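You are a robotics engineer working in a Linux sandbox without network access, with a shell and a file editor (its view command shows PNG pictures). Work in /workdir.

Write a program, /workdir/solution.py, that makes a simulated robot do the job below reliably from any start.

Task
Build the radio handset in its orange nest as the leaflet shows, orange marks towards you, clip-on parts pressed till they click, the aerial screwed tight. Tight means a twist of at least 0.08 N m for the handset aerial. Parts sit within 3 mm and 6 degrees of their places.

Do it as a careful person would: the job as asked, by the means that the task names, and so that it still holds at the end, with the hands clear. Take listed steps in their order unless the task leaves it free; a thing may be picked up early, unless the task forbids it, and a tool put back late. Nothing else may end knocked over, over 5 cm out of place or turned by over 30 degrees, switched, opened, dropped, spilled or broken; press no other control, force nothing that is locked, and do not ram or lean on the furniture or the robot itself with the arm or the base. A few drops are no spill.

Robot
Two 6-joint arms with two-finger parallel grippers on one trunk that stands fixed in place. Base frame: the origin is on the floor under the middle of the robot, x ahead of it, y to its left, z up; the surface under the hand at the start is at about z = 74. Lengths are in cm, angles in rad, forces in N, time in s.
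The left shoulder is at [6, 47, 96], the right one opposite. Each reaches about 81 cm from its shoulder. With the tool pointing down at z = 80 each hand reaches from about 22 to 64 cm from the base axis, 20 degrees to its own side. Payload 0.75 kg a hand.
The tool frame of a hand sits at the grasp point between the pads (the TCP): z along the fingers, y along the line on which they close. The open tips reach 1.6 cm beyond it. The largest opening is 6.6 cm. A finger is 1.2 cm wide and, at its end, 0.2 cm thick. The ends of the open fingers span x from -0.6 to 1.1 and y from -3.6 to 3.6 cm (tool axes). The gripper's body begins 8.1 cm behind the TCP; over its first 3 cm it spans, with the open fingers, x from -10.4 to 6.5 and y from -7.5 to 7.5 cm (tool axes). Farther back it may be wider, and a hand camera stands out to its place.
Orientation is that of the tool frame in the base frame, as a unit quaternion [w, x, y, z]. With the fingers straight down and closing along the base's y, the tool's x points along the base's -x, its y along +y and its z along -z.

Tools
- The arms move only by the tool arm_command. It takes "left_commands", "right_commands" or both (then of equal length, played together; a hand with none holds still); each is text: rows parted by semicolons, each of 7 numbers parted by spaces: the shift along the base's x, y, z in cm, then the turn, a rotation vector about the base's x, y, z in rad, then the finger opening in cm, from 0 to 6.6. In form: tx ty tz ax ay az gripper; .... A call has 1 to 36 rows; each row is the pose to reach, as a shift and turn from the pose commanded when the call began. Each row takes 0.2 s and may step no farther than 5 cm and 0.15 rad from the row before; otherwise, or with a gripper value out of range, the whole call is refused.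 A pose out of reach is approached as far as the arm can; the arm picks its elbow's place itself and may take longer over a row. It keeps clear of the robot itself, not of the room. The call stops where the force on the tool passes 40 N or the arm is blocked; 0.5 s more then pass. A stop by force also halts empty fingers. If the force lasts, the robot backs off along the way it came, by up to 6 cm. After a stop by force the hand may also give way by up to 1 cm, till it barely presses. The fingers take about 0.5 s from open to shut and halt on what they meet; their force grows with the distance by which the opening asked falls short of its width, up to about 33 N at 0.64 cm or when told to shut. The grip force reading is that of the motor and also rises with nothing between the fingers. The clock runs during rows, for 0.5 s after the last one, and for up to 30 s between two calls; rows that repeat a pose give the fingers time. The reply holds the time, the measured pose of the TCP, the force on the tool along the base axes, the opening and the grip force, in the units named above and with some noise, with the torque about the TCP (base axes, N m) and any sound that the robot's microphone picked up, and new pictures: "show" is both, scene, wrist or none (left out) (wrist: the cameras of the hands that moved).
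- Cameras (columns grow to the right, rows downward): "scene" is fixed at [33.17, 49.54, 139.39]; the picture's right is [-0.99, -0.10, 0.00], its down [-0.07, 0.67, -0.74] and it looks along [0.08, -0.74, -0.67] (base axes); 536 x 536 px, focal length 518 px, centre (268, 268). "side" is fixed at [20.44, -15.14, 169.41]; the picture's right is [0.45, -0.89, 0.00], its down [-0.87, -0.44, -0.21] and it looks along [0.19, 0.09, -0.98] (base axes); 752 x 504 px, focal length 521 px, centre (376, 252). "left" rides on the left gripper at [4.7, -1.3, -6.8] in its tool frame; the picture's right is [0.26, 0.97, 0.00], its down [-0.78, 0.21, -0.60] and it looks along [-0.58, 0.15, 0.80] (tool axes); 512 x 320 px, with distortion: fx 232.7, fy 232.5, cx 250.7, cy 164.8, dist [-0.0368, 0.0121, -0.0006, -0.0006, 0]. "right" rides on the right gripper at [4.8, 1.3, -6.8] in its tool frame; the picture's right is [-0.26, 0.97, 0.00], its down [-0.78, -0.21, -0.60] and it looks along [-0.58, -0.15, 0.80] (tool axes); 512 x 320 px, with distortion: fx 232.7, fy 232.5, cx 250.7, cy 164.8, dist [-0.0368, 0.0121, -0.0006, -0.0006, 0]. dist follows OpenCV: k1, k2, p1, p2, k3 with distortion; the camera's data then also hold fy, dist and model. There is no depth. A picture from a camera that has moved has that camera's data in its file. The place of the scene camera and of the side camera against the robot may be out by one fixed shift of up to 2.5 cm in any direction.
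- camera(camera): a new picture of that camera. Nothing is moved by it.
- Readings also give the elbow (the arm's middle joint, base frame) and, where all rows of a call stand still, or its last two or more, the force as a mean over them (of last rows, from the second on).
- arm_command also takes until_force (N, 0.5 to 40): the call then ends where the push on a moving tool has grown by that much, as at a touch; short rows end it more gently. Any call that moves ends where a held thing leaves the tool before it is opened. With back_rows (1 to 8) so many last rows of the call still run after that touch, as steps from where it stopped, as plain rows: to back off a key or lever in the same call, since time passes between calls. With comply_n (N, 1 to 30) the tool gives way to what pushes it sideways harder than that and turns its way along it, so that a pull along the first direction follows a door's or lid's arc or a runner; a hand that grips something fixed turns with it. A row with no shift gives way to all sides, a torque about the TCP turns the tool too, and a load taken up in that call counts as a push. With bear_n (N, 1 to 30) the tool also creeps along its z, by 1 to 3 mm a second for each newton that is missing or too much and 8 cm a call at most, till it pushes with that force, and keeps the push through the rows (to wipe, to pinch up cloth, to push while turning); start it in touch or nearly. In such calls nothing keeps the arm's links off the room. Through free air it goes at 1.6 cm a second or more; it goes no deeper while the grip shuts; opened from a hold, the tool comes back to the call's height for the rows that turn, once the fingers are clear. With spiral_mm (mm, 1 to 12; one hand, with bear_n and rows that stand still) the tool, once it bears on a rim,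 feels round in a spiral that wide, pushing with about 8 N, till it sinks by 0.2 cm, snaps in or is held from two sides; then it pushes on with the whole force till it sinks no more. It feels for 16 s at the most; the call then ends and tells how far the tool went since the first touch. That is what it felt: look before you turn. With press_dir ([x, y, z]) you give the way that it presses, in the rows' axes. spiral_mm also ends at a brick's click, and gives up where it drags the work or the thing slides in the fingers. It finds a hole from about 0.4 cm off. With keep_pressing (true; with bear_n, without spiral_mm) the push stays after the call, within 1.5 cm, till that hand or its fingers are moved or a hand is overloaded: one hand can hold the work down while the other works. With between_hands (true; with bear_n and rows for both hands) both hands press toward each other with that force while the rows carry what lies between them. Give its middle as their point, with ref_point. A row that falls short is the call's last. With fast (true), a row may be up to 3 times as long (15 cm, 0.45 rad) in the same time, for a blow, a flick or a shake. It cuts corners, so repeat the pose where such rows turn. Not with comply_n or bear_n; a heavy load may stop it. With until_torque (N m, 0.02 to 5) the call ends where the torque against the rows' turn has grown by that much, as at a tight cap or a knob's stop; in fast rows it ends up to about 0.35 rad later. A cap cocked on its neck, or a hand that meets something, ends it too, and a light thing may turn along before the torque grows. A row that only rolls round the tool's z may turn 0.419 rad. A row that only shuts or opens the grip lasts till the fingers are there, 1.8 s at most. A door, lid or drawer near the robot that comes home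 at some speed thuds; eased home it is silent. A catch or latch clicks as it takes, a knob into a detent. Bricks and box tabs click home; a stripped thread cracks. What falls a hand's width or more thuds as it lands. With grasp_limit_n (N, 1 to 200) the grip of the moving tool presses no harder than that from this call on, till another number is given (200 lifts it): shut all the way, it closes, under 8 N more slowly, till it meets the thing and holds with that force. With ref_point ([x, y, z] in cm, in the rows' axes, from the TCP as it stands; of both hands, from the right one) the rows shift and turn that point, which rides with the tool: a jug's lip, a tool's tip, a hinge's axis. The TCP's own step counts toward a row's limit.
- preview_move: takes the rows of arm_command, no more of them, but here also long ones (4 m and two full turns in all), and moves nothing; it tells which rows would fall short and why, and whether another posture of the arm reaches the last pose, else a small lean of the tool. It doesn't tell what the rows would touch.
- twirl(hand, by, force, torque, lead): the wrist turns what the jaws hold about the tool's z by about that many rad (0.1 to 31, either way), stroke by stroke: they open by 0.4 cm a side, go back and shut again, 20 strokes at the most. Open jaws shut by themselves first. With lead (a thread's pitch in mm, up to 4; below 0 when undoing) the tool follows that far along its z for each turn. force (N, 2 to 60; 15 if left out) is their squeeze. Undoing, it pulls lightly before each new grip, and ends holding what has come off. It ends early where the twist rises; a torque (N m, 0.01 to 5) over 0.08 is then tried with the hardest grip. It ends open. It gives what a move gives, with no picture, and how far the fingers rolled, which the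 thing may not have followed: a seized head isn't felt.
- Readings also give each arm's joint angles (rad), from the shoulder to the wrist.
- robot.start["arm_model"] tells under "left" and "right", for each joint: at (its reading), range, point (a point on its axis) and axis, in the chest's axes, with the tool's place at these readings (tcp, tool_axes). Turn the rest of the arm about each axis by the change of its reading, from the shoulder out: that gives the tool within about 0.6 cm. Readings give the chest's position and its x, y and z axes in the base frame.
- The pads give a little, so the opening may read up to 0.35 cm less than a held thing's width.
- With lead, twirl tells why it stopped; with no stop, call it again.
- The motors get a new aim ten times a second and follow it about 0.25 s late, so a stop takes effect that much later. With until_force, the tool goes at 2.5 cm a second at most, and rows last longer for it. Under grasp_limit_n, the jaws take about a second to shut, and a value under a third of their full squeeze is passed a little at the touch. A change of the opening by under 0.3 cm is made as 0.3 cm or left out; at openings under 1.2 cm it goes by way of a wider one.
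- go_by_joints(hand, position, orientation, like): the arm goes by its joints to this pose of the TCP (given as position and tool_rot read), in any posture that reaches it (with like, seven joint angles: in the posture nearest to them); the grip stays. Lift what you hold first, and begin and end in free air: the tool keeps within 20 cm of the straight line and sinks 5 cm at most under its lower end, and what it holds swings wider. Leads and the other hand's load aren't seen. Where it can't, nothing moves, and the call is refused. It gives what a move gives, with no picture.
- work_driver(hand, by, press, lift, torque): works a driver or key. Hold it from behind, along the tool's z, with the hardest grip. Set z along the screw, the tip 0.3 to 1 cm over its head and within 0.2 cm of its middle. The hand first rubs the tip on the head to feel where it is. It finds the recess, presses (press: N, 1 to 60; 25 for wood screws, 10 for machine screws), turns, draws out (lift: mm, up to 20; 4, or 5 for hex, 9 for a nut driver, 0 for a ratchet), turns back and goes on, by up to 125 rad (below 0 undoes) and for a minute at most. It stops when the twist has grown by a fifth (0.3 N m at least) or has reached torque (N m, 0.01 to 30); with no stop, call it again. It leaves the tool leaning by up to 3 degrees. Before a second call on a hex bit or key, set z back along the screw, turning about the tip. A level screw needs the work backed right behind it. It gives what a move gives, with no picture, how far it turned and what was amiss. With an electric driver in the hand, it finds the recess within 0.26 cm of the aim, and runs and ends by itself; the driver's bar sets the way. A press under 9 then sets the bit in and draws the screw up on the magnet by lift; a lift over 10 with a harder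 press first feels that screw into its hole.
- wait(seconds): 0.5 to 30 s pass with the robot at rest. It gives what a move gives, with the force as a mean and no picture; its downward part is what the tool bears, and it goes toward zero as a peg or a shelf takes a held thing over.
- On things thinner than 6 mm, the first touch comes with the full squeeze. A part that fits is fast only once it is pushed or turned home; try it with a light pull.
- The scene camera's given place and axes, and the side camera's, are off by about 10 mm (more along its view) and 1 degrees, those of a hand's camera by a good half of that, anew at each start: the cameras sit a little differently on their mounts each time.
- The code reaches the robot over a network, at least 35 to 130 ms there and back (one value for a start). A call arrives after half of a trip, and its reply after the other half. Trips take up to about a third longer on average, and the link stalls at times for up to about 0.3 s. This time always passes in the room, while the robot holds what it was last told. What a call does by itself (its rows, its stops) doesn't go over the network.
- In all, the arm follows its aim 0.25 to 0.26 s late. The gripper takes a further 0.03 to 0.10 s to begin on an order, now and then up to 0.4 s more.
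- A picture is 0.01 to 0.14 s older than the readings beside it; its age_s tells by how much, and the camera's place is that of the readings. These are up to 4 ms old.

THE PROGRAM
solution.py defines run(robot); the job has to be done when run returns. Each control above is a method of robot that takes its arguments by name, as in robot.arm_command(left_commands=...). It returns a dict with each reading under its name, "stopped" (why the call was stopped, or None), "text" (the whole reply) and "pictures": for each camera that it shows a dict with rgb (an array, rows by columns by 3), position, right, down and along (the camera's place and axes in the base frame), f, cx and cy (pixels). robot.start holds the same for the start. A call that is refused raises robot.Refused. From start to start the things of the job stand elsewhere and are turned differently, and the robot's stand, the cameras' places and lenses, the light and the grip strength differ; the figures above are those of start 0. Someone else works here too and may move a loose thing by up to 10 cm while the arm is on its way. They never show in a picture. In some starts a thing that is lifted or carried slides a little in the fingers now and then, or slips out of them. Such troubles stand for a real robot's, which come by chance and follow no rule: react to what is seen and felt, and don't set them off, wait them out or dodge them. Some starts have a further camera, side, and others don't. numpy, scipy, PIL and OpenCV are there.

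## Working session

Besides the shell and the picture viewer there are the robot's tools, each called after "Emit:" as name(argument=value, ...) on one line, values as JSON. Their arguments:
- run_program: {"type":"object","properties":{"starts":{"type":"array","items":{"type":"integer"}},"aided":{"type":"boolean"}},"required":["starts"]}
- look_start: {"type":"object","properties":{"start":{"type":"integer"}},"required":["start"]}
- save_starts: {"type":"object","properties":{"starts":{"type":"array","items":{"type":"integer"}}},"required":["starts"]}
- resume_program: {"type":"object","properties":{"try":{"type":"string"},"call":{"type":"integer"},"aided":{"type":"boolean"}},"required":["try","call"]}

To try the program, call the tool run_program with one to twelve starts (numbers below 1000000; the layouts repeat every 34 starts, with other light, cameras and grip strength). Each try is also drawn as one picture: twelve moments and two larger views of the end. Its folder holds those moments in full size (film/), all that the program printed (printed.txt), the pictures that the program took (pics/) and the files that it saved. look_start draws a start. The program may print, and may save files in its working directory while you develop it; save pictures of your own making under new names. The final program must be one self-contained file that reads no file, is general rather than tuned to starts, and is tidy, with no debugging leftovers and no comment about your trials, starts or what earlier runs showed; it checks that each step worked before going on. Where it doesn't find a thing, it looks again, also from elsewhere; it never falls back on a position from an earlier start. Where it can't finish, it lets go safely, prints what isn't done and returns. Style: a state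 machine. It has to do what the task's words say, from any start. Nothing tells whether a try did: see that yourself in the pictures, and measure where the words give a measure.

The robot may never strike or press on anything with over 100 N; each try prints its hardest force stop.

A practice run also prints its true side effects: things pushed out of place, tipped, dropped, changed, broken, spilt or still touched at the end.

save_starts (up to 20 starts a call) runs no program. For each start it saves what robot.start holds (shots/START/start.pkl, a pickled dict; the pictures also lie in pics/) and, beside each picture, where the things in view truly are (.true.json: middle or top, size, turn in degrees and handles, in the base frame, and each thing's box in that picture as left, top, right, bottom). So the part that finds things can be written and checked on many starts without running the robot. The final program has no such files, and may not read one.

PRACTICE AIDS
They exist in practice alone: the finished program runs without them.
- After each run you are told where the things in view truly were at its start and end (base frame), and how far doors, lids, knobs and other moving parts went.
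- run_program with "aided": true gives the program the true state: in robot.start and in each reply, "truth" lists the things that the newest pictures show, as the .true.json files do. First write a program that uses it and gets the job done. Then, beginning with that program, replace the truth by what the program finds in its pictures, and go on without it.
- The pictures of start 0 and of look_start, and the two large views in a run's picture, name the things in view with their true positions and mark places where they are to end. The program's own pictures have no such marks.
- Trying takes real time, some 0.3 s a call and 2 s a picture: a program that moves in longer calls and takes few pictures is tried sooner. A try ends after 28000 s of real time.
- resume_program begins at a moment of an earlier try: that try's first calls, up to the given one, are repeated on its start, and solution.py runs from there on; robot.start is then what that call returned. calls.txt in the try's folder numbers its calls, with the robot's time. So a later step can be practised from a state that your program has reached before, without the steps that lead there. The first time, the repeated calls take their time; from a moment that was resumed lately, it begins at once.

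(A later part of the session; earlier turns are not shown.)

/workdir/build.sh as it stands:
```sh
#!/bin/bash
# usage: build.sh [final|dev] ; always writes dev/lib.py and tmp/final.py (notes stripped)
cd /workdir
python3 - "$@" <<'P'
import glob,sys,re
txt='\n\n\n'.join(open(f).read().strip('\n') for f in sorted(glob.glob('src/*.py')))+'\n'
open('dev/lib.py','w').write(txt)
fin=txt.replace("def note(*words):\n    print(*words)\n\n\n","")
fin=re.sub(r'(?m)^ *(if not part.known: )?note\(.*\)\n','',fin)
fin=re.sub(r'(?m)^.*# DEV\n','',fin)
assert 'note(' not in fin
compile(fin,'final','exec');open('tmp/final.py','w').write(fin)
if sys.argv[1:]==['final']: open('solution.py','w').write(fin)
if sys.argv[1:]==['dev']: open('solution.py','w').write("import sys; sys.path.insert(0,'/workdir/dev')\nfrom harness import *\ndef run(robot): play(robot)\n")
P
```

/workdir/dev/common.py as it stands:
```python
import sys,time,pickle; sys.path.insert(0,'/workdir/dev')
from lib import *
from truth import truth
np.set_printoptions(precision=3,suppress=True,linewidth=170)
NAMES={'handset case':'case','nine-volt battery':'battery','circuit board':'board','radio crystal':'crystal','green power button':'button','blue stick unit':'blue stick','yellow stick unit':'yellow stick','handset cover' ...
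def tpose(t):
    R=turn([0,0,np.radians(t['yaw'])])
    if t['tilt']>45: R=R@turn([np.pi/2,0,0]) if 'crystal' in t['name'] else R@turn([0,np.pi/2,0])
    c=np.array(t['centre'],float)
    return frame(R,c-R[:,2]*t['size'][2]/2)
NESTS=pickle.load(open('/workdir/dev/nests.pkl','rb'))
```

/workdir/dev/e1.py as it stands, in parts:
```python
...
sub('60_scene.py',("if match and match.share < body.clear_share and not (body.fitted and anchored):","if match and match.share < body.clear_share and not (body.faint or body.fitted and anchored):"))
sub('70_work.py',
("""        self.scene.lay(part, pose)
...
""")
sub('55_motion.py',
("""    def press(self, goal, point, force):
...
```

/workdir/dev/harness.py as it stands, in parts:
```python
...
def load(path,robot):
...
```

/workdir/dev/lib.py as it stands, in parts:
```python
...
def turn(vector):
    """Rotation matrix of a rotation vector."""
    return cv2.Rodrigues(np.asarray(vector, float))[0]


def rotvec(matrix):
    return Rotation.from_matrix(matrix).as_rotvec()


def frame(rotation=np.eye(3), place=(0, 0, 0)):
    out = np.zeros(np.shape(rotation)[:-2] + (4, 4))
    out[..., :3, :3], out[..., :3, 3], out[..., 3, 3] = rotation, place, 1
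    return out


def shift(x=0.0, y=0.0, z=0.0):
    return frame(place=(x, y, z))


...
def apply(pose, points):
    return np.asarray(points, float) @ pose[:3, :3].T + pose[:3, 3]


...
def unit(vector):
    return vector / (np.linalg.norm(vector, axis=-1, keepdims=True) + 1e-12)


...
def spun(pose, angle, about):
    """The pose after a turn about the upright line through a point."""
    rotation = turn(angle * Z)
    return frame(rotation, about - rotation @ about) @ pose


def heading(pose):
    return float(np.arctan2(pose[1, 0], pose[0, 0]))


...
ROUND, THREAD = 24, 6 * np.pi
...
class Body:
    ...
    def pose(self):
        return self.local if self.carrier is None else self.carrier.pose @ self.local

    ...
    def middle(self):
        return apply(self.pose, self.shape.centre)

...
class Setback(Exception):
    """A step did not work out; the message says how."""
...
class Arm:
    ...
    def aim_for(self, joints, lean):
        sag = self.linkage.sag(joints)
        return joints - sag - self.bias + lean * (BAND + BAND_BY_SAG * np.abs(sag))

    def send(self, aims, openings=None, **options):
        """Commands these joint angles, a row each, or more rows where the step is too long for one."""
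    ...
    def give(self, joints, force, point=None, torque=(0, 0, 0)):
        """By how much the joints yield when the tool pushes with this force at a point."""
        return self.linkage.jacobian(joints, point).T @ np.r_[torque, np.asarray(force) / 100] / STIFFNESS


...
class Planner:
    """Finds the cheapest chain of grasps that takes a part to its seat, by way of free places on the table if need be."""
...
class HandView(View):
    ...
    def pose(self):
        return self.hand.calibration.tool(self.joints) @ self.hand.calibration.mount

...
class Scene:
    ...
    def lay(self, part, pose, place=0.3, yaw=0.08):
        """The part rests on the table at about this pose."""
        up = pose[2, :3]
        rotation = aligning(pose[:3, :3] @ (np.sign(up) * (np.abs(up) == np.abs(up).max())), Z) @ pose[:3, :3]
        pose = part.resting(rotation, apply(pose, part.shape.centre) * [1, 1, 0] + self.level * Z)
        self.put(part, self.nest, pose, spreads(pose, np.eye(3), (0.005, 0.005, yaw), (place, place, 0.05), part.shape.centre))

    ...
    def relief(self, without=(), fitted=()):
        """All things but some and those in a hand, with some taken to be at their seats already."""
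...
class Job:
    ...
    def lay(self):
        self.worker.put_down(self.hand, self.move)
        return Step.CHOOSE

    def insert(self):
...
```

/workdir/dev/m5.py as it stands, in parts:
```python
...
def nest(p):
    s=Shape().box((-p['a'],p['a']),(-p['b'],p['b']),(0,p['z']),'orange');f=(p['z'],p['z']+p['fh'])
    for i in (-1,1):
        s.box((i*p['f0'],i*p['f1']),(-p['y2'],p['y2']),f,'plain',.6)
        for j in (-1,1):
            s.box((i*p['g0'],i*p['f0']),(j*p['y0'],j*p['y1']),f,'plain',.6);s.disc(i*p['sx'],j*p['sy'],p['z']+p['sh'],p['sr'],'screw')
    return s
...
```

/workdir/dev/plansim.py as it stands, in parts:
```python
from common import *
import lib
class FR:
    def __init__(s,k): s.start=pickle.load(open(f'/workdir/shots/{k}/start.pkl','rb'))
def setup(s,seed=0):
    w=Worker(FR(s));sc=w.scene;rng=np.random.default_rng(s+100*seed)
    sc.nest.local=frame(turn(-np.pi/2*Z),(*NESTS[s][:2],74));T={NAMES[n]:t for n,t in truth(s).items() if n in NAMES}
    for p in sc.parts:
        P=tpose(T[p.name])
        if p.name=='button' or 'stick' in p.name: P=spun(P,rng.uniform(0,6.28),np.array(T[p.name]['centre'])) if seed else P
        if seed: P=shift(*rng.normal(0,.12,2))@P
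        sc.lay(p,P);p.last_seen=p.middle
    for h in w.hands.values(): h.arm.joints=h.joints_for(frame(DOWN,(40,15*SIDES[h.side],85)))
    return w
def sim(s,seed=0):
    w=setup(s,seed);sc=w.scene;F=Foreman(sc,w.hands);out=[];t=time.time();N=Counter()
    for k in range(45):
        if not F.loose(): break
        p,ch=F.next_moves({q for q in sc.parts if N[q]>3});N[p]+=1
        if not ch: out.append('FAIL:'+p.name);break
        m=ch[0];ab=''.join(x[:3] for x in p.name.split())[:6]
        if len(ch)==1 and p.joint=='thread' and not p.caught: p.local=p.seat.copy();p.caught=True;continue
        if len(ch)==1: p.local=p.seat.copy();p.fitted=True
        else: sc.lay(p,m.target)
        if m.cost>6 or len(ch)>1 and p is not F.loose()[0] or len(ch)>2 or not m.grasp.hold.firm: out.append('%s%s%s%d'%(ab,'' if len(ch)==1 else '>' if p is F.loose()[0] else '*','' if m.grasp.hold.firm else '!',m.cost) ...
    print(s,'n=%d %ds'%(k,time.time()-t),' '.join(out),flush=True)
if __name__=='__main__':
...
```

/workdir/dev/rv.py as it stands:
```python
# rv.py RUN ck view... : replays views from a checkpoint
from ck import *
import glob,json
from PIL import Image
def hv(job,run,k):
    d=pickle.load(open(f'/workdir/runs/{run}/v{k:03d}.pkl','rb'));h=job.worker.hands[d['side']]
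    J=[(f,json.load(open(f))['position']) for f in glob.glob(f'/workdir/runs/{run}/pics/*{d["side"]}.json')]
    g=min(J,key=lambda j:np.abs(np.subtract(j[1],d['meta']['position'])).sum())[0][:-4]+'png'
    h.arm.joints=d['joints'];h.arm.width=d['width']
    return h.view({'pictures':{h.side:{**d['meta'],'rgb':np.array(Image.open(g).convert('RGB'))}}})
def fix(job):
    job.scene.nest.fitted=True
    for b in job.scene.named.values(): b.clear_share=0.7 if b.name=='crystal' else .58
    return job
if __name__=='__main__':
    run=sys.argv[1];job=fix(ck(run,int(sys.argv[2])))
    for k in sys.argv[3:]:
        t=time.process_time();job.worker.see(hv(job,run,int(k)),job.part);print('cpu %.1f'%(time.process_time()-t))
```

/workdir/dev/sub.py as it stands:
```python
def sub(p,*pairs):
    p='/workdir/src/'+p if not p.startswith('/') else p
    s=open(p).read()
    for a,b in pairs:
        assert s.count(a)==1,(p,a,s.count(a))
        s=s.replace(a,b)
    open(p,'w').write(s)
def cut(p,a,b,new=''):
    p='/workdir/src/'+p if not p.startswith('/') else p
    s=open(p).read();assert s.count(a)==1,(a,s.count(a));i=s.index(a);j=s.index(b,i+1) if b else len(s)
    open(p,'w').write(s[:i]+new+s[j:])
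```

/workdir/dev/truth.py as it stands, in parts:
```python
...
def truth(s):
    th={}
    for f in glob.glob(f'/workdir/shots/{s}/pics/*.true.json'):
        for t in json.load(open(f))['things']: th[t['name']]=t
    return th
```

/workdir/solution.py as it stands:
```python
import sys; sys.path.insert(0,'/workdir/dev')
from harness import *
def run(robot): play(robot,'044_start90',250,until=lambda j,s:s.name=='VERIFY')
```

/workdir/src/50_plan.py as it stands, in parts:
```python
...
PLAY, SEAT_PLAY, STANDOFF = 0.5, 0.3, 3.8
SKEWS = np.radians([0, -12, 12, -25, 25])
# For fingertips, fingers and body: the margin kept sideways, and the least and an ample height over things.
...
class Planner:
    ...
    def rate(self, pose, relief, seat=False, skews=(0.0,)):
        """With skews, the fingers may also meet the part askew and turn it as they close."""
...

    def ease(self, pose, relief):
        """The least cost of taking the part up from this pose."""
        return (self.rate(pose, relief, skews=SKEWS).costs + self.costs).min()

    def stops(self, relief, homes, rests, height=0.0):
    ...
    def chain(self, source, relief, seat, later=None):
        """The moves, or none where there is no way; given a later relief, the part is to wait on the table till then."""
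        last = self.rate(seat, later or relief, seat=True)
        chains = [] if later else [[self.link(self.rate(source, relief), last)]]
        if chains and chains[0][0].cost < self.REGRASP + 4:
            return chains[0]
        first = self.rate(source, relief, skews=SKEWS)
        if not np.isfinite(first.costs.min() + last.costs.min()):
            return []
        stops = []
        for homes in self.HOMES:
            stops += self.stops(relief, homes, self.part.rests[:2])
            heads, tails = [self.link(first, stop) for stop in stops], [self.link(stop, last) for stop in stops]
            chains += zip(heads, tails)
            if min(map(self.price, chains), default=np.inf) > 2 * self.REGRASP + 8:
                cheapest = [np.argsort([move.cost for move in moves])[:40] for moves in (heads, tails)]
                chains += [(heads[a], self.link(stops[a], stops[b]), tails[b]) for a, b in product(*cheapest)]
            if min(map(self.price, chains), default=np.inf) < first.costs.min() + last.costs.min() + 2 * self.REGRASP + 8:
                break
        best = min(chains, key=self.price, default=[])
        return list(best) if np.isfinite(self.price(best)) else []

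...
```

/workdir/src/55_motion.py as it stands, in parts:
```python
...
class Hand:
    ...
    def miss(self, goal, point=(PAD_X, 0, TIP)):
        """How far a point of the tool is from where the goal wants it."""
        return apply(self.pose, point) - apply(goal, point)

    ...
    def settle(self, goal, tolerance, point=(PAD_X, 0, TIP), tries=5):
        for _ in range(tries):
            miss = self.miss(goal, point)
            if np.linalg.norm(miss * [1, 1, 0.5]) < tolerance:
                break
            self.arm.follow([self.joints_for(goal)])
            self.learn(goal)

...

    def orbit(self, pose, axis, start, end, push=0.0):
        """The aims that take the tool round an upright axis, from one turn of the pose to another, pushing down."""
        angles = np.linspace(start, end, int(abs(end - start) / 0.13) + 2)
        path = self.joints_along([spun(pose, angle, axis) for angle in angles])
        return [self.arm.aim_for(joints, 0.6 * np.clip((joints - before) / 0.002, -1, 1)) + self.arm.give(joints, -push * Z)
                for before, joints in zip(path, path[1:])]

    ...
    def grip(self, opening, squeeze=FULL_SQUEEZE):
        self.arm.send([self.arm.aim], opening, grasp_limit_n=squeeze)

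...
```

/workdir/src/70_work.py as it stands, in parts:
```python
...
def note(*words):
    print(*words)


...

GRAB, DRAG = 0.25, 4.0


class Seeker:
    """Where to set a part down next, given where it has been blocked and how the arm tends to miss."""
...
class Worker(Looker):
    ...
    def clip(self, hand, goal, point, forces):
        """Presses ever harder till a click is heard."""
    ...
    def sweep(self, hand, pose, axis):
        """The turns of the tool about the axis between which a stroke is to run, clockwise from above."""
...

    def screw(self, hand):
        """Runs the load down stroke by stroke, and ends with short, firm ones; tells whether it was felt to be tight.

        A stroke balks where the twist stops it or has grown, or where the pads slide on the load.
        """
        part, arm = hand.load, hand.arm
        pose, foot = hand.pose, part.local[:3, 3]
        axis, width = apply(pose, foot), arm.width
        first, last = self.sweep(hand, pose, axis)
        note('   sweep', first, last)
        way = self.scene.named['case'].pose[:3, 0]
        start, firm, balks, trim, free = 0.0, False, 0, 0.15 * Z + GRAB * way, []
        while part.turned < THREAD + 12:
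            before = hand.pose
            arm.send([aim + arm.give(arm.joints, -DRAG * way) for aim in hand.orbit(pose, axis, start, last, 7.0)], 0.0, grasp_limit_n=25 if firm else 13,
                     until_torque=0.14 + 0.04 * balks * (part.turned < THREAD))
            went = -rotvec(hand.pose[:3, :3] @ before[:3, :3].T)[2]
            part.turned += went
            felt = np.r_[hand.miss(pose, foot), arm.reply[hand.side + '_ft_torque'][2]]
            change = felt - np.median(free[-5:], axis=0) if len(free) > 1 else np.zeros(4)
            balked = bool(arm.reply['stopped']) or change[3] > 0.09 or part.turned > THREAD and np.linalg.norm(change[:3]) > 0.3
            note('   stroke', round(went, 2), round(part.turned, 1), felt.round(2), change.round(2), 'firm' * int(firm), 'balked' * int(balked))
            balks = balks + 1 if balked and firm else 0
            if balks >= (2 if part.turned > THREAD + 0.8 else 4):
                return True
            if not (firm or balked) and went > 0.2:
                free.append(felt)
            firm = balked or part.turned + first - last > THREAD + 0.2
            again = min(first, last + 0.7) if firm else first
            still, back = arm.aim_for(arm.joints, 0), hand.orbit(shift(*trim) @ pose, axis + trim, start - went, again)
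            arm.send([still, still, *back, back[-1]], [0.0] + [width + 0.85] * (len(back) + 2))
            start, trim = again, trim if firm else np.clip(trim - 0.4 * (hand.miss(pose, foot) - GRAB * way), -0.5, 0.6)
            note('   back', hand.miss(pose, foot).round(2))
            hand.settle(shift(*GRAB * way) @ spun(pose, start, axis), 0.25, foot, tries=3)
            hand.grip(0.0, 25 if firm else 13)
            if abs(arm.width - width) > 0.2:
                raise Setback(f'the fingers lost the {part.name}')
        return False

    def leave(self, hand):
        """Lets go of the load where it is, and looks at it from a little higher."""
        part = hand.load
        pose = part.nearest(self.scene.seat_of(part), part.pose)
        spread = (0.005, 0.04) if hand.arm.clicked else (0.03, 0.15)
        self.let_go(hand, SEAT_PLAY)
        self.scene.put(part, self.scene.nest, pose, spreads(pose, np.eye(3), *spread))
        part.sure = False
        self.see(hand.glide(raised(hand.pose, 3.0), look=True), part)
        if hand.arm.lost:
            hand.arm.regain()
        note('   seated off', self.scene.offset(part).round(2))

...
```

```bash
cd /workdir/dev; export OPENBLAS_NUM_THREADS=1; cat > /tmp/e2.py <<'E'
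import sys; sys.path.insert(0,'/workdir/dev')
from sub import *
sub('50_plan.py',("SKEWS = np.radians([0, -12, 12, -25, 25])","SKEWS = np.radians([0, -12, 12, -25, 25, -35, 35, -45, 45])"),
('''    def ease(self, pose, relief):
        """The least cost of taking the part up from this pose."""
        return (self.rate(pose, relief, skews=SKEWS).costs + self.costs).min()
''','''    def rate_askew(self, pose, relief):
        rating = self.rate(pose, relief, skews=SKEWS[:5])
        return rating if (rating.costs + self.costs).min() < 14 else self.rate(pose, relief, skews=SKEWS)

    def ease(self, pose, relief):
        """The least cost of taking the part up from this pose."""
        return (self.rate_askew(pose, relief).costs + self.costs).min()
'''),
("first = self.rate(source, relief, skews=SKEWS)","first = self.rate_askew(source, relief)"))
sub('/workdir/dev/plansim.py',("    sc.nest.local=frame(turn(-np.pi/2*Z),(*NESTS[s][:2],74));","    OFF=shift(*eval(os.environ.get('OFF','0,0,0')));sc.nest.local=OFF@frame(turn(-np.pi/2*Z),(*NESTS[s][:2],74));"),
("        sc.lay(p,P);","        sc.lay(p,OFF@P);"),("import lib\n","import lib,os\n"),
("    print(s,'n=%d","    print(s,os.environ.get('OFF',''),'n=%d"))
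E
python3 /tmp/e2.py; cd ..; ./build.sh; cd dev; python3 - <<'E'
from common import *
R=[]
for s in range(34):
    T={NAMES[n]:t for n,t in truth(s).items() if n in NAMES}
    d={n:min(np.hypot(t['centre'][0]-6,t['centre'][1]-k*47) for k in(1,-1)) for n,t in T.items()}
    far=sorted(d,key=d.get)[::-1][:3]
    R.append((d[far[0]],s,[(n,round(float(d[n]),1)) for n in far],NESTS[s][:2]))
for r in sorted(R)[::-1]: print(r[1:])
E
```

```text
(3, [('cover', 73.8), ('aerial', 60.6), ('blue stick', 56.6)], (51.88212966918945, 6.974024772644043))
(10, [('battery', 72.5), ('button', 71.3), ('blue cap', 69.2)], (51.846282958984375, -2.99542236328125))
(2, [('aerial', 72.5), ('cover', 67.0), ('blue cap', 66.1)], (51.7045783996582, 7.49169921875))
(23, [('cover', 72.4), ('blue cap', 66.6), ('button', 57.7)], (51.00650405883789, 1.9905486106872559))
(27, [('cover', 72.2), ('blue cap', 65.8), ('board', 57.5)], (51.86103057861328, 1.8224449157714844))
(22, [('cover', 71.7), ('blue stick', 65.4), ('yellow cap', 62.5)], (51.8075065612793, 7.120947360992432))
(20, [('button', 71.4), ('cover', 66.7), ('blue cap', 63.6)], (51.84453582763672, 6.643980026245117))
(5, [('cover', 70.9), ('battery', 61.9), ('blue cap', 61.6)], (51.93896484375, 1.7577009201049805))
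(26, [('cover', 69.9), ('aerial', 59.1), ('yellow stick', 55.2)], (46.665138244628906, -2.806450843811035))
(16, [('cover', 69.5), ('blue stick', 66.6), ('yellow cap', 65.9)], (46.85179901123047, 6.842726230621338))
(29, [('button', 68.9), ('cover', 61.4), ('lens', 57.2)], (46.70330810546875, -12.553062438964844))
(19, [('cover', 68.9), ('yellow stick', 66.7), ('aerial', 64.4)], (46.847145080566406, 7.454062461853027))
(28, [('yellow cap', 68.3), ('aerial', 64.7), ('lens', 61.5)], (51.59163284301758, -7.907075881958008))
(12, [('lens', 68.3), ('cover', 63.7), ('aerial', 56.4)], (46.82209014892578, -7.866532325744629))
(18, [('cover', 67.9), ('yellow cap', 58.0), ('blue stick', 57.2)], (46.74449157714844, -3.134261131286621))
(6, [('cover', 67.9), ('yellow cap', 63.7), ('crystal', 61.8)], (46.61191940307617, 2.2176618576049805))
(14, [('cover', 67.2), ('aerial', 62.8), ('blue stick', 55.6)], (46.56465148925781, 1.871777057647705))
(4, [('aerial', 67.1), ('cover', 65.1), ('yellow stick', 58.8)], (46.518333435058594, 7.07663631439209))
(9, [('cover', 67.1), ('button', 61.5), ('aerial', 60.0)], (46.60626220703125, -2.935929298400879))
(31, [('cover', 67.0), ('aerial', 61.8), ('board', 60.5)], (46.768524169921875, -2.674692153930664))
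(1, [('lens', 66.9), ('cover', 64.3), ('yellow cap', 58.6)], (46.72705841064453, -7.713497161865234))
(30, [('cover', 66.7), ('aerial', 60.1), ('lens', 59.9)], (46.852603912353516, 7.068161964416504))
(15, [('lens', 66.6), ('cover', 65.6), ('aerial', 58.7)], (46.799224853515625, -8.060484886169434))
(25, [('yellow stick', 66.4), ('blue stick', 65.4), ('blue cap', 59.6)], (41.81298065185547, -7.922215461730957))
(8, [('lens', 65.8), ('cover', 65.8), ('yellow cap', 64.5)], (46.8, 7.0))
(11, [('cover', 65.5), ('aerial', 60.8), ('blue cap', 56.1)], (46.542625427246094, -8.290227890014648))
(21, [('crystal', 63.3), ('blue cap', 60.8), ('blue stick', 55.2)], (41.91596603393555, -3.3270082473754883))
(32, [('board', 63.2), ('crystal', 58.6), ('cover', 58.5)], (46.756202697753906, -13.168110847473145))
(0, [('button', 63.2), ('board', 55.8), ('aerial', 53.6)], (46.847007751464844, -12.89503288269043))
(7, [('cover', 63.0), ('aerial', 56.7), ('yellow stick', 55.0)], (41.97515869140625, -2.8929948806762695))
(24, [('cover', 62.9), ('aerial', 61.1), ('board', 47.2)], (46.6680908203125, -8.278278350830078))
(33, [('aerial', 62.7), ('board', 60.5), ('cover', 56.6)], (41.868072509765625, -8.173059463500977))
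(17, [('cover', 62.1), ('board', 57.5), ('aerial', 55.2)], (41.64308547973633, -7.7150726318359375))
(13, [('blue stick', 56.9), ('lens', 52.5), ('aerial', 50.0)], (41.90175247192383, -7.800111770629883))
```

```bash
cd /workdir/dev; export OPENBLAS_NUM_THREADS=1; (OFF=1.3,0,0.4 python3 plansim.py 0 3 10 2 23 27 22 20 > ../tmp/p1.txt 2>&1 &) ; OFF=1.3,0,0.4 timeout 570 python3 plansim.py 0 5 26 16 29 19 28 12 > ../tmp/p2.txt 2>&1; cat ../tmp/p1.txt ../tmp/p2.txt
```

```text
3 1.3,0,0.4 n=10 44s cry7 but6 yelsti11 FAIL:cover
10 1.3,0,0.4 n=3 27s blucap*6 FAIL:battery
2 1.3,0,0.4 n=16 31s cry7 but6 yelsti6 cov7
23 1.3,0,0.4 n=16 29s cry10 cov>!18 aer8
27 1.3,0,0.4 n=18 29s cov*!14 bat6 cry7 aer10 blucap7
22 1.3,0,0.4 n=18 33s cry7 blusti>!7 blusti6 cov>!12
20 1.3,0,0.4 n=17 36s blusti*2 but*13 cry8 yelsti8
5 1.3,0,0.4 n=17 51s cas7 cry8 cov>!9 aer10 blucap7
26 1.3,0,0.4 n=16 41s cry9 blusti6 cov>!10
16 1.3,0,0.4 n=18 33s blucap*1 cry7 blusti>8 yelsti7 cov>!10
29 1.3,0,0.4 n=15 24s cry7 but8 blusti6
19 1.3,0,0.4 n=18 45s cry7 aer*1 blucap9
28 1.3,0,0.4 n=17 25s yelcap*9 cry8 but6 blusti8 cov10
12 1.3,0,0.4 n=16 35s cry9
```

```bash
cd /workdir/dev; export OPENBLAS_NUM_THREADS=1; cat > /tmp/t2.py <<'E'
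import sys,os; sys.path.insert(0,'/workdir/dev')
from plansim import *
from pf3 import why
for s,name in ((10,'battery'),(3,'cover'),(2,'aerial'),(23,'cover')):
  for off in (0,.5,1,1.5):
    os.environ['OFF']=f'{off},0,0.3'
    w=setup(s);sc=w.scene;p=sc.named[name];pl=Planner(p,list(w.hands.values()),.3)
    out=[]
    for rel in (sc.relief(without=[p]),sc.relief(without=sc.parts)):
        r=pl.rate(p.pose,rel,skews=SKEWS);c=r.costs+pl.costs;i=np.unravel_index(c.argmin(),c.shape);out.append((round(c.min(),1),i[0],round(np.degrees(np.arcsin(r.tools[i][2,0]))),round(np.degrees(heading(r.tools[i]))),pl.grasps[i[1]].hold.axis,pl.widths[i[1]]))
    print(s,name,off,p.middle.round(1),round(np.degrees(heading(p.pose))),*[tuple(map(float,o)) for o in out])
E
python3 /tmp/t2.py
```

```text
10 battery 0 [64.  -3.5 75.1] 112 (9.9, 1.0, -45.0, -158.0, 0.0, 4.8) (9.9, 1.0, -45.0, -158.0, 0.0, 4.8)
10 battery 0.5 [64.5 -3.5 75.1] 112 (inf, 0.0, -90.0, 0.0, 1.0, 2.6) (12.0, 1.0, -45.0, -146.0, 0.0, 4.8)
10 battery 1 [65.  -3.5 75.1] 112 (inf, 0.0, -90.0, 0.0, 1.0, 2.6) (inf, 0.0, -90.0, 0.0, 1.0, 2.6)
10 battery 1.5 [65.5 -3.5 75.1] 112 (inf, 0.0, -90.0, 0.0, 1.0, 2.6) (inf, 0.0, -90.0, 0.0, 1.0, 2.6)
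3 cover 0 [63.8  1.1 76.3] -79 (15.3, 0.0, -53.0, 149.0, 1.0, 0.3999999999999999) (15.3, 0.0, -53.0, 149.0, 1.0, 0.3999999999999999)
3 cover 0.5 [64.3  1.1 76.3] -79 (inf, 0.0, -90.0, 0.0, 1.0, 5.8) (inf, 0.0, -90.0, 0.0, 1.0, 5.8)
3 cover 1 [64.8  1.1 76.3] -79 (inf, 0.0, -90.0, 0.0, 1.0, 5.8) (inf, 0.0, -90.0, 0.0, 1.0, 5.8)
3 cover 1.5 [65.3  1.1 76.3] -79 (inf, 0.0, -90.0, 0.0, 1.0, 5.8) (inf, 0.0, -90.0, 0.0, 1.0, 5.8)
2 aerial 0 [66.9 -7.7 78.7] -59 (5.6, 1.0, -45.0, -134.0, 1.0, 1.9) (5.5, 1.0, -45.0, -149.0, 1.0, 1.9)
2 aerial 0.5 [67.4 -7.7 78.7] -59 (6.4, 1.0, -45.0, -149.0, 1.0, 1.9) (5.7, 1.0, -45.0, -149.0, 1.0, 1.9)
2 aerial 1 [67.9 -7.7 78.7] -59 (6.9, 1.0, -45.0, -149.0, 1.0, 1.9) (6.3, 1.0, -45.0, -149.0, 1.0, 1.9)
2 aerial 1.5 [68.4 -7.7 78.7] -59 (7.7, 1.0, -45.0, -149.0, 1.0, 0.56) (7.7, 1.0, -45.0, -149.0, 1.0, 0.56)
23 cover 0 [62.  -1.1 76.3] -91 (10.8, 1.0, 45.0, 29.0, 1.0, 0.3999999999999999) (10.8, 1.0, 45.0, 29.0, 1.0, 0.3999999999999999)
23 cover 0.5 [62.5 -1.1 76.3] -91 (11.5, 1.0, 45.0, 29.0, 1.0, 0.3999999999999999) (11.5, 1.0, 45.0, 29.0, 1.0, 0.3999999999999999)
23 cover 1 [63.  -1.1 76.3] -91 (12.5, 1.0, -52.0, -151.0, 1.0, 0.3999999999999999) (12.5, 1.0, -52.0, -151.0, 1.0, 0.3999999999999999)
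23 cover 1.5 [63.5 -1.1 76.3] -91 (12.7, 1.0, -52.0, -151.0, 1.0, 0.3999999999999999) (12.7, 1.0, -52.0, -151.0, 1.0, 0.3999999999999999)
```

Emit:
look_start(start=10)

```text
t: 0.0
left_position: [32.14, 14.81, 103.11]
left_tool_rot: [-0.007, 0.001, 1.0, 0.009]
left_wrist_force: [0.0, -0.6, -0.8]
left_ft_torque: [-0.01, 0.02, -0.01]
left_width: 6.6
left_gripper_force: 0.1
left_joint angles: [0.888, 0.204, 0.0, 1.401, 0.0, 1.557, 0.887]
left_elbow: [13.5, 37.7, 124.21]
right_position: [36.33, -20.54, 101.46]
right_tool_rot: [-0.008, -0.002, 1.0, -0.007]
right_wrist_force: [-0.1, 0.0, -0.1]
right_ft_torque: [0.01, 0.0, 0.02]
right_width: 6.6
right_gripper_force: 0.1
right_joint angles: [0.717, 0.168, 0.0, 1.51, 0.0, 1.487, 0.712]
right_elbow: [14.2, -39.9, 124.6]
chest position: [-0.02, -0.0, 96.0]
chest axes: [[1.0, 0.0, 0.0], [0.0, 1.0, 0.0], [0.0, 0.0, 1.0]]
pictures: runs/047_start10/pics/000_scene.png, runs/047_start10/pics/000_right.png, runs/047_start10/pics/000_left.png, runs/047_start10/pics/000_side.png
```

View /workdir/runs/047_start10/pics/000_side.png

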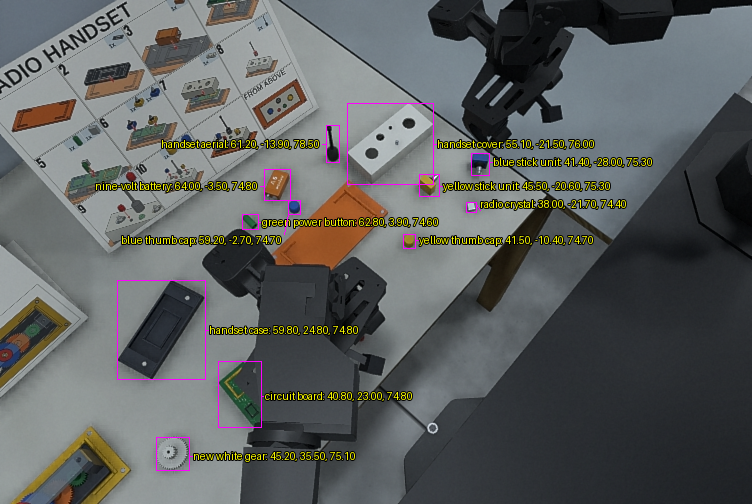

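```bash
cd /workdir; for r in 040_start112 039_start78 040_start71 038_start37; do echo $r; grep -n "vs truth" runs/$r/notes.txt | cut -c1-330; grep "plan battery\|plan cover" runs/$r/notes.txt; done; cat src/68_look.py
```

```text
040_start112
40:   vs truth case [0.4 0.  0.1] battery [ 0.9 -0.5  0.2] board [ 0.6 -0.3  0.2] crystal [ 0.2 -0.3  0.2] button [0.8 0.  0.2] blue stick [ 0.5 -0.2  0.2] yellow stick [0.6 0.1 0.2] cover [ 0.5 -0.3  0.2] aerial [ 0.7 -0.4  0.1] lens [ 0.5 -0.3  0.2] blue cap [ 0.7 -0.2  0.2] yellow cap [ 0.7 -0.2  0.2]
   plan battery [('right', 15.4, -45), ('right', 1.9, 23)]
   plan battery [('right', 15.4, -45), ('right', 1.9, 23)]
   plan battery [('right', 2.1, 23)]
   plan cover [('right', 7.3, -15)]
039_start78
38:   vs truth case [ 0.4 -0.1  0.1] battery [0.4 0.  0.2] board [ 0.3 -0.1  0.2] crystal [ 0.3 -0.3  0.2] button [0.3 0.1 0.2] blue stick [ 0.6 -0.1  0.2] yellow stick [0.4 0.2 0.2] cover [0.4 0.1 0.2] aerial [ 0.4 -0.   0.1] lens [0.2 0.1 0.2] blue cap [0.4 0.1 0.2] yellow cap [0.4 0.1 0.2]
   plan battery [('right', 16.9, -45), ('right', 2.0, 23)]
   plan battery [('right', 14.0, -45), ('right', 2.0, 23)]
   plan battery [('right', 16.7, -45), ('right', 2.0, 23)]
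040_start71
40:   vs truth case [ 0.  -0.3  0.3] battery [ 0.3 -0.1  0.4] board [ 0.1 -0.1  0.4] crystal [0.1 0.2 0.4] button [ 0.2 -0.1  0.4] blue stick [ 0.1 -0.4  0.4] yellow stick [0.  0.  0.4] cover [ 0.2 -0.1  0.4] aerial [-0.  -0.1  0.3] lens [ 0.2 -0.1  0.4] blue cap [0.  0.4 0.4] yellow cap [ 0.1 -0.2  0.4]
   plan cover [('left', 18.5, -53), ('left', 1.1, 15)]
   plan battery [('left', 1.2, 15)]
   plan cover [('left', 19.4, -53), ('left', 1.0, 22)]
   plan cover [('left', 1.0, 22)]
038_start37
40:   vs truth case [ 0.  -0.4  0.2] battery [ 0.  -0.5  0.3] board [ 0.3 -0.3  0.3] crystal [ 0.1 -0.4  0.3] button [ 0.4 -0.5  0.3] blue stick [ 0.2 -0.7  0.3] yellow stick [-0.1 -0.3  0.3] cover [ 0.2 -0.7  0.3] aerial [-0.1 -0.8  0.2] lens [ 0.4 -0.5  0.3] blue cap [-0.  -0.3  0.3] yellow cap [-0.1 -0.4  0.3]
   plan cover [('left', 19.2, -53), ('left', 1.0, 15)]
   plan cover [('left', 19.1, -53), ('left', 1.0, 22)]
   plan battery [('left', 1.2, 15)]
   plan cover [('left', 1.0, 15)]
# ---------------------------------------------------------------- looking round


class Looker:
    """Moves the hands' cameras to where they see what is needed."""

    # Where the left camera stands to see the nest, and the bearing of the picture's top; the right one mirrors it.
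    NEST_VIEWS = (((-3, 5, 29), -np.pi / 2), ((0, 12, 26), 0.0), ((-16, 9, 25), np.pi))

    def __init__(self, robot):
        self.belief = Belief()
        self.scene = Scene(self.belief)
        self.finder = Finder(self.scene)
        self.hands = {side: Hand(robot, side, self.belief) for side in SIDES}
        self.parked, self.false_leads = set(), []
        self.last_view, self.last_share = None, 0.0

    def park(self, side):
        hand = self.hands[side]
        if side not in self.parked:
            if self.scene.nest.known:
                hand.travel(hand.parking, self.scene.relief())
            else:
                hand.swing(hand.joints_for(hand.parking))
            self.parked.add(side)

    def use(self, side):
        """One hand, with the other out of its way."""
        self.park('right' if side == 'left' else 'left')
        self.parked.discard(side)
        return self.hands[side]

    def see(self, view, body=None):
        """Takes a view in and notes the parts that are missing from it; gives the share of the body's edges that showed."""
        before = body and body.local  # DEV
        shares = self.scene.take_in(view)
        note('   see', ' '.join(f'{other.name}:{share:.2f}' for other, share in shares.items()), '|', gap(before, body.local).round(2) if body else '')
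        for part, share in shares.items():
            if share < 0.2 and not part.fitted and part.carrier is self.scene.nest:
                part.doubted = True
        self.last_view, self.last_share = view, shares.get(body, 0.0)
        return self.last_share

    def calibrate(self, side):
        """Shows the nest to a hand's camera from several sides, seeking it first if need be; gives the views."""
        hand, nest, mirror = self.use(side), self.scene.nest, np.array([1, SIDES[side], 1])
        guesses, views, seen = cycle([(46, 0), (44, 12), (44, -12), (54, 0), (38, 0)]), [], 0
        for eye, azimuth in 3 * self.NEST_VIEWS:
            place = nest.pose[:3, 3] if nest.known else np.r_[next(guesses), TABLE]
            view = hand.swing(hand.joints_for(hand.aimed(place + mirror * eye, place, azimuth * SIDES[side])), look=True)
            views.append(view)
            seen += self.see(view, nest) > 0.58 if nest.known else self.finder.find_nest(view)
            if seen >= 2 and len(views) >= 3:
                return views
        raise Setback(f'the {side} camera does not find the nest')

    def viewpoints(self, targets, distance):
        """Hands and tool poses for seeing one of the targets, their cameras' poses, and what speaks against each."""
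        relief, sides, tools, cameras, costs = self.scene.relief(), [], [], [], []
        for side, hand in self.hands.items():
            poses, cost = hand.viewpoints(targets, distance, relief)
            sides += [side] * len(poses)
            tools.append(poses)
            cameras.append(poses @ hand.calibration.mount)
            costs.append(cost + 0.5 * (side in self.parked))
        return sides, np.vstack(tools), np.vstack(cameras), np.concatenate(costs)

    def view_from(self, side, tool):
        return self.use(side).travel(tool, self.scene.relief(), WIDEST, look=True)

    def look_over(self, region, distance, views, most=8):
        """The views, with as many new ones as it takes to show the region sharply."""
        points, lack = self.finder.lack(views, region)
        if not len(points):
            return views
        _, spaced = np.unique((points[:, :2] // 9).astype(int), axis=0, return_inverse=True)
        sides, tools, cameras, costs = self.viewpoints([points[spaced.ravel() == k].mean(axis=0) for k in np.unique(spaced)], distance)
        costs[tools[:, 2, 3] < self.scene.level + 11.5 * (not self.scene.named['aerial'].known)] = np.inf
        gains = np.zeros((len(tools), len(points)))
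        for side, hand in self.hands.items():
            blank, mine = hand.blank(WIDEST), np.array(sides) == side
            seen = placed(np.linalg.inv(cameras[mine]), points)
            gains[mine] = blank.shows(blank.project(seen), 12) * np.minimum(detail(seen), 0.8)
        chosen = []
        while len(chosen) < most and len(tools):
            worth = np.minimum(gains, lack) @ lack
            best = (worth / (4 + costs)).argmax()
            if worth[best] < (1.5 if chosen or views else 0):
                break
            chosen.append(best)
            lack = np.maximum(lack - gains[best], 0)
        views = list(views)
        for k in sorted(chosen, key=lambda k: (sides[k] in self.parked, sides[k], tools[k][0, 3])):
            views.append(self.view_from(sides[k], tools[k]))
            self.see(views[-1])
        return views

    def place(self, part, pose):
        """Takes a part to be where it has been sighted, on the table or on other things."""
        pose = part.nearest(pose, part.pose, by_looks=True) if part.known else pose
        if apply(pose, part.shape.hull)[:, 2].min() < self.scene.level + 0.4:
            self.scene.lay(part, pose)
        else:
            self.scene.put(part, self.scene.nest, pose, spreads(pose, np.eye(3), 0.05, 0.25))

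    def pick_out(self, views, parts, region, base=0.0):
        """Finds what it can of the parts in the views, the plainest first."""
        for part in sorted(parts, key=lambda part: list(TELLS).index(part.name)):
            left = region.copy()
            for _, place in filter(lambda lead: lead[0] is part, self.false_leads):
                left &= ~self.finder.region(place, 1.5)
            sighting = Sighting(np.eye(4)) if part.known else self.finder.find(views, part, left, base)
            if not part.known: note('   find', part.name, round(sighting.merit, 2), round(sighting.lead, 2), apply(sighting.pose, part.shape.centre).round(1))
            if sighting.merit > (0.3 if part.faint else 0.42):
                self.place(part, sighting.pose)

    def search_handset(self, part):
        """Looks for a part that may have been left at its seat, or have fallen on to the handset."""
        seat, views = self.scene.seat_of(part), []
        for _ in range(2):
            views.append(self.close_look(self.scene.nest, raised(self.scene.nest.pose, self.scene.deck), views))
            self.see(views[-1])
        sighting = self.finder.compare(views, part, [raised(seat, height) for height in (0, part.entry)])
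        note('   at seat', round(sighting.merit, 2))
        if sighting.merit > 0.55:
            self.place(part, sighting.pose)
        self.pick_out(views, [part], self.finder.region(self.scene.nest.middle, 8), self.scene.deck)

    def search(self, parts, attempt):
        """Looks for lost parts, first round where each was last seen, then over the whole bench."""
        views = []
        for part in parts:
            if part.last_seen is not None and not part.known:
                region = self.finder.region(part.last_seen, 10 + np.ptp(part.shape.hull, axis=0).max() / 2)
                for most in (1, 4):
                    if not part.known:
                        views = self.look_over(region, 22, views, most)
                        self.pick_out(views, [part], region)
                if not part.known and (attempt > 1 or np.linalg.norm((part.last_seen - self.scene.nest.middle)[:2]) < 12):
                    self.search_handset(part)
        if not all(part.known for part in parts):
            views = self.look_over(self.finder.region(), (22, 19, 25)[attempt % 3], views, 14)
            self.pick_out(views, parts, self.finder.region())

    def close_look(self, part, pose, avoid):
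        """A view of a part at this pose, from near by and from elsewhere than the views to avoid."""
        middle = apply(pose, part.shape.centre)
        for distance in 12.5 + 0.55 * np.ptp(part.shape.hull, axis=0).max() + np.array([0, 4, 9]):
            sides, tools, cameras, costs = self.viewpoints([middle], distance)
            if len(tools):
                break
        else:
            raise Setback(f'no camera gets near the {part.name}')
        ways = unit(cameras[:, :3, 3] - middle)
        lying = part.symmetry == ROUND and abs(pose[2, 2]) < 0.5
        costs += 4 * np.maximum(0, 0.6 - np.abs(ways @ pose[:3, 2])) if lying else 4 * np.abs(ways[:, 2] - 0.93)
        for view in avoid:
            costs += 3 * np.exp(8 * (ways @ unit(view.pose[:3, 3] - middle) - 1))
        sight = middle + ways[:, None] * np.linspace(1.5, 9, 12)[:, None]
        costs += 3 * (sight[..., 2] < self.scene.relief(without=[part]).height(sight, 0.6)).any(axis=1)
        blanks = {side: hand.blank(WIDEST) for side, hand in self.hands.items()}
        corners = placed(np.linalg.inv(cameras) @ pose, part.shape.hull)
        costs += [4 * (1 - blanks[side].shows(blanks[side].project(seen), 8).mean()) for side, seen in zip(sides, corners)]
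        return self.view_from(sides[costs.argmin()], tools[costs.argmin()])

    def inspect(self, part):
        """Makes sure, from near by, where and how a loose part lies; tells whether it is there."""
        pose, views = part.pose, []
        base = max(0.0, apply(pose, part.shape.hull)[:, 2].min() - self.scene.level)
        while len(views) < 3:
            views.append(self.close_look(part, pose, views))
            share = self.see(views[-1], part)
            sighting = self.finder.compare(views, part, [part.pose if share > 0.4 else pose])
            if sighting.merit < 0.6 or part.faint:
                found = self.finder.find(views, part, self.finder.region(part.middle, 3 + np.ptp(part.shape.hull, axis=0).max() / 2), base)
                sighting = self.finder.compare(views, part, [found.pose, sighting.pose]) if found.merit else sighting
            note('   inspect', part.name, round(share, 2), round(sighting.merit, 2), round(sighting.lead, 2), gap(pose, sighting.pose).round(2))
            if sighting.merit > 0.45 and sighting.lead > 0.13 and len(views) > part.faint or sighting.merit < 0.2:
                break
        if sighting.merit < 0.4:
            return False
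        if share < 0.58 or not part.alike(sighting.pose, part.pose):
            self.place(part, sighting.pose)
            self.scene.take_in(views[-1], part)
        part.sure, part.doubted = True, False
        return True
```

```bash
cd /workdir/dev; cat > /tmp/e3.py <<'E'
import sys; sys.path.insert(0,'/workdir/dev')
from sub import *
sub('70_work.py',("GRAB, DRAG = 0.25, 4.0\n\n\n",""))
cut('70_work.py','    def screw(self, hand):','    def leave(self, hand):','''    def screw(self, hand):
        """Runs the load down stroke by stroke, and ends with short, firm ones; tells whether it was felt to be tight.

        A stroke balks where the twist stops it or has grown, or where the pads slide on the load. Jolts of the handset in
        its nest inch the battery along: the fingers shut from one side and turn drawing to the other, so it keeps to its wall.
        """
        part, arm = hand.load, hand.arm
        pose, foot = hand.pose, part.local[:3, 3]
        axis, width, aside = apply(pose, foot), arm.width, 0.25 * self.scene.named['case'].pose[:3, 0]
        first, last = self.sweep(hand, pose, axis)
        note('   sweep', first, last)
        start, firm, balks, trim, free = 0.0, False, 0, aside + 0.15 * Z, []
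        while part.turned < THREAD + 12:
            before = hand.pose
            arm.send(hand.orbit(pose, axis, start, last, -7 * Z - 4 * unit(aside)), 0.0, grasp_limit_n=25 if firm else 13,
                     until_torque=0.14 + 0.04 * balks * (part.turned < THREAD))
            went = -rotvec(hand.pose[:3, :3] @ before[:3, :3].T)[2]
            part.turned += went
            felt = np.r_[hand.miss(pose, foot), arm.reply[hand.side + '_ft_torque'][2]]
            change = felt - np.median(free[-5:], axis=0) if len(free) > 1 else np.zeros(4)
            balked = bool(arm.reply['stopped']) or change[3] > 0.09 or part.turned > THREAD and np.linalg.norm(change[:3]) > 0.3
            note('   stroke', round(went, 2), round(part.turned, 1), felt.round(2), change.round(2), 'firm' * int(firm), 'balked' * int(balked))
            balks = balks + 1 if balked and firm else 0
            if balks >= (2 if part.turned > THREAD + 0.8 else 4):
                return True
            if not (firm or balked) and went > 0.2:
                free.append(felt)
            firm = balked or part.turned + first - last > THREAD + 0.2
            again = min(first, last + 0.7) if firm else first
            still, back = arm.aim_for(arm.joints, 0), hand.orbit(shift(*trim) @ pose, axis + trim, start - went, again)
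            arm.send([still, still, *back, back[-1]], [0.0] + [width + 0.85] * (len(back) + 2))
            start, trim = again, trim if firm else np.clip(trim - 0.4 * (hand.miss(pose, foot) - aside), -0.5, 0.6)
            note('   back', hand.miss(pose, foot).round(2))
            hand.settle(shift(*aside) @ spun(pose, start, axis), 0.25, foot, tries=3)
            hand.grip(0.0, 25 if firm else 13)
            if abs(arm.width - width) > 0.2:
                raise Setback(f'the fingers lost the {part.name}')
        return False

''')
sub('55_motion.py',("def orbit(self, pose, axis, start, end, push=0.0):","def orbit(self, pose, axis, start, end, force=0 * Z):"),
("from one turn of the pose to another, pushing down.","from one turn of the pose to another, pushing with a force."),
("self.arm.give(joints, -push * Z)","self.arm.give(joints, force)"))
E
python3 /tmp/e3.py; cd ..; ./build.sh final; wc solution.py; grep -n "import" solution.py
```

```text
  2659  16208 136000 solution.py
3:from collections import Counter
4:from contextlib import suppress
5:from dataclasses import dataclass, field
6:from enum import Enum, auto
7:from functools import cache, cached_property
8:from itertools import cycle, product
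10:import cv2
11:import numpy as np
12:from scipy.spatial import ConvexHull
13:from scipy.spatial.transform import Rotation
```

Emit:
run_program(starts=[122,127])

```text
start 122: the program ran to its end; ended at 1090 s after 363 calls; force stops 0; side effects: none; picture: runs/048_start122/film.png
truly, at the start (base frame, cm): handset case middle [42.0, 17.3, 74.8], turned -96.0 degrees; nine-volt battery middle [36.2, -4.5, 74.8], turned 20.0 degrees; circuit board middle [53.1, 31.3, 74.8], turned -61.0 degrees; radio crystal middle [53.3, -17.6, 74.4], turned 40.0 degrees; green power button middle [60.4, 0.7, 74.6], turned -152.0 degrees; blue stick unit middle [55.5, -7.8, 75.3], turned 87.0 degrees; yellow stick unit middle [40.3, -10.6, 75.3], turned -169.0 degrees; handset cover middle [63.0, 12.3, 76.0], turned -70.0 degrees; handset aerial middle [49.2, -9.4, 78.5], turned -120.0 degrees; red lamp lens middle [33.5, 25.0, 74.7], turned 29.0 degrees; blue thumb cap middle [62.0, -16.8, 74.7], turned -6.0 degrees; yellow thumb cap middle [32.4, -12.9, 74.7], turned 145.0 degrees; new white gear middle [45.2, 45.5, 75.1], turned -90.0 degrees
truly, at the end (base frame, cm): handset case middle [51.8, 7.1, 75.4], turned -90.0 degrees; nine-volt battery middle [51.8, 7.0, 75.8], turned -90.0 degrees; circuit board middle [51.8, 7.1, 76.6], turned -90.0 degrees; radio crystal middle [52.9, 7.1, 77.7], turned 90.0 degrees; green power button middle [50.5, 6.0, 78.3], turned -145.0 degrees; blue stick unit middle [51.8, 11.3, 78.6], turned 90.0 degrees; yellow stick unit middle [51.7, 2.9, 78.6], turned 180.0 degrees; handset cover middle [51.8, 7.1, 77.8], turned -90.0 degrees; handset aerial middle [53.3, 7.1, 83.5], turned -90.0 degrees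; red lamp lens middle [50.4, 8.4, 79.7], turned -153.0 degrees; blue thumb cap middle [51.8, 11.3, 80.3], turned 39.0 degrees; yellow thumb cap middle [51.7, 2.9, 80.3], turned -169.0 degrees; new white gear middle [45.2, 45.5, 75.1], turned -90.0 degrees; green cell middle [48.5, -56.2, 76.1], turned -50.0 degrees; red thumb nut middle [52.2, 62.0, 80.3], turned -90.0 degrees; green gear middle [52.2, 55.9, 76.2], turned -90.0 degrees
The case is fitted.
The battery is fitted.
The board is fitted.
The crystal is fitted.
The button is fitted.
The blue stick is fitted.
The yellow stick is fitted.
The cover is fitted.
Setback in PICK: there is no room to take the aerial so
The aerial is fitted.
The lens is fitted.
The blue cap is fitted.
The yellow cap is fitted.
The handset is built.

start 127: the program ran to its end; ended at 1033 s after 329 calls; force stops 0; side effects: none; picture: runs/048_start127/film.png
truly, at the start (base frame, cm): handset case middle [28.9, -11.2, 74.8], turned -14.0 degrees; nine-volt battery middle [38.7, -28.0, 74.8], turned -128.0 degrees; circuit board middle [43.9, 9.9, 74.8], turned 172.0 degrees; radio crystal middle [55.2, -23.3, 74.4], turned 116.0 degrees; green power button middle [33.1, 19.1, 74.6], turned -141.0 degrees; blue stick unit middle [54.6, 3.2, 75.3], turned 112.0 degrees; yellow stick unit middle [56.3, -3.7, 75.3], turned 87.0 degrees; handset cover middle [53.1, -36.2, 76.0], turned -91.0 degrees; handset aerial middle [49.7, -14.6, 78.5], turned -66.0 degrees; red lamp lens middle [27.2, 16.1, 74.7], turned -169.0 degrees; blue thumb cap middle [54.3, -12.0, 74.7], turned 23.0 degrees; yellow thumb cap middle [47.1, -30.0, 74.7], turned 175.0 degrees; new white gear middle [35.2, 30.5, 75.1], turned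 -90.0 degrees; handset leaflet middle [72.8, -13.7, 87.3], turned -93.0 degrees; green gear middle [42.2, 40.9, 76.2], turned -90.0 degrees; red thumb nut middle [42.2, 47.0, 80.3], turned -90.0 degrees
truly, at the end (base frame, cm): handset case middle [41.8, -8.1, 75.4], turned -90.0 degrees; nine-volt battery middle [41.7, -8.1, 75.8], turned -90.0 degrees; circuit board middle [41.8, -8.1, 76.6], turned -90.0 degrees; radio crystal middle [42.9, -8.1, 77.7], turned 90.0 degrees; green power button middle [40.5, -9.2, 78.3], turned 92.0 degrees; blue stick unit middle [41.8, -3.9, 78.6], turned -180.0 degrees; yellow stick unit middle [41.8, -12.3, 78.6], turned -90.0 degrees; handset cover middle [41.8, -8.1, 77.8], turned -90.0 degrees; handset aerial middle [43.3, -8.1, 83.5], turned 10.0 degrees; red lamp lens middle [40.4, -6.8, 79.7], turned -49.0 degrees; blue thumb cap middle [41.8, -3.9, 80.3], turned -34.0 degrees; yellow thumb cap middle [41.8, -12.3, 80.3], turned -34.0 degrees; clear bridge middle [42.2, 47.0, 79.1], turned -90.0 degrees; gearbox case middle [42.2, 47.0, 77.6], turned -90.0 degrees; new white gear middle [35.2, 30.5, 75.1], turned -90.0 degrees; green cell middle [38.5, -71.2, 76.1], turned -50.0 degrees
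The case is fitted.
The battery is fitted.
The board is fitted.
The crystal is fitted.
The button is fitted.
The blue stick is fitted.
The yellow stick is fitted.
The cover is fitted.
The aerial is fitted.
The lens is fitted.
The blue cap is fitted.
The yellow cap is fitted.
The handset is built.
```

```bash
cd /workdir; cp solution.py tmp/fallback_048.py; ./build.sh dev; cat dev/sm.py
```

```text
# sm.py RUN... : one short line per part
import sys,re,glob
for a in sys.argv[1:]:
  for d in sorted(glob.glob(f'/workdir/runs/{a}*')):
    t=open(d+'/notes.txt').read();S={};order=[];cur=None;flags=[]
    for l in t.split('\n'):
        m=re.match(r'== (\w+) (.*?) ?call (\d+) t (\d+) cpu (\d+)',l)
        if m:
            st,cur,c,T,cpu=m.groups();s=S.setdefault(cur,dict(p=0,k=0,x=''))
            if st=='PICK': s['p']+=1
            if st in('TURN_OVER','PRESS','SEARCH'): s['x']+=st[0]
        elif l.startswith('   peck'): s['k']+=1
        elif l.startswith('   stroke'): s['s']=l.split()[2]
        elif l.startswith('   truth'):
            v=[float(x) for x in re.findall(r'-?[\d.]+',l)]
            if cur=='case': o=v
            exp={'case':(0,0,75.4),'battery':(0,0,75.8),'board':(0,0,76.6),'crystal':(1.1,0,77.7),'button':(-1.3,-1.1,78.3),'blue stick':(0,4.2,78.6),'yellow stick':(0,-4.2,78.6),'cover':(0,0,77.8),'aerial':(1.5,0,83.5),'lens':(-1.4,1.3,79.7),'blue cap':(0,4.2,80.3),'yellow cap':(0,-4.2,80.3)}[cur]
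            try: e=[v[0]-o[0]-exp[0],v[1]-o[1]-exp[1],v[2]-exp[2]]
            except NameError: e=[0,0,v[2]-exp[2]]
            if max(map(abs,e[:2]))>.21 or abs(e[2])>.11 or v[4]>2 or cur in('case','battery','board','cover') and abs(v[3]+90)>3: s['x']+=' !!%s yaw %g tilt %g'%([round(x,1) for x in e],v[3],v[4])
        elif l.startswith('>>') and 'fitted.' not in l or 'STOP' in l and 'torque grew' not in l or 'Traceback' in l or 'REFUSED' in l: flags.append('c%s %s'%(c,re.sub(r'\s+',' ',l).replace('>> ','').replace('Setback in ','')[:75]))
    print(d.split('/')[-1],'t',T,'cpu',cpu,' '.join('%s:%d/%d%s%s'%(''.join(x[:2] for x in n.split()),s['p'],s['k'],s['x'],'@'+s['s'] if 's' in s else '') for n,s in S.items() if n))
    for f in flags[:12]: print('    ',f)
```

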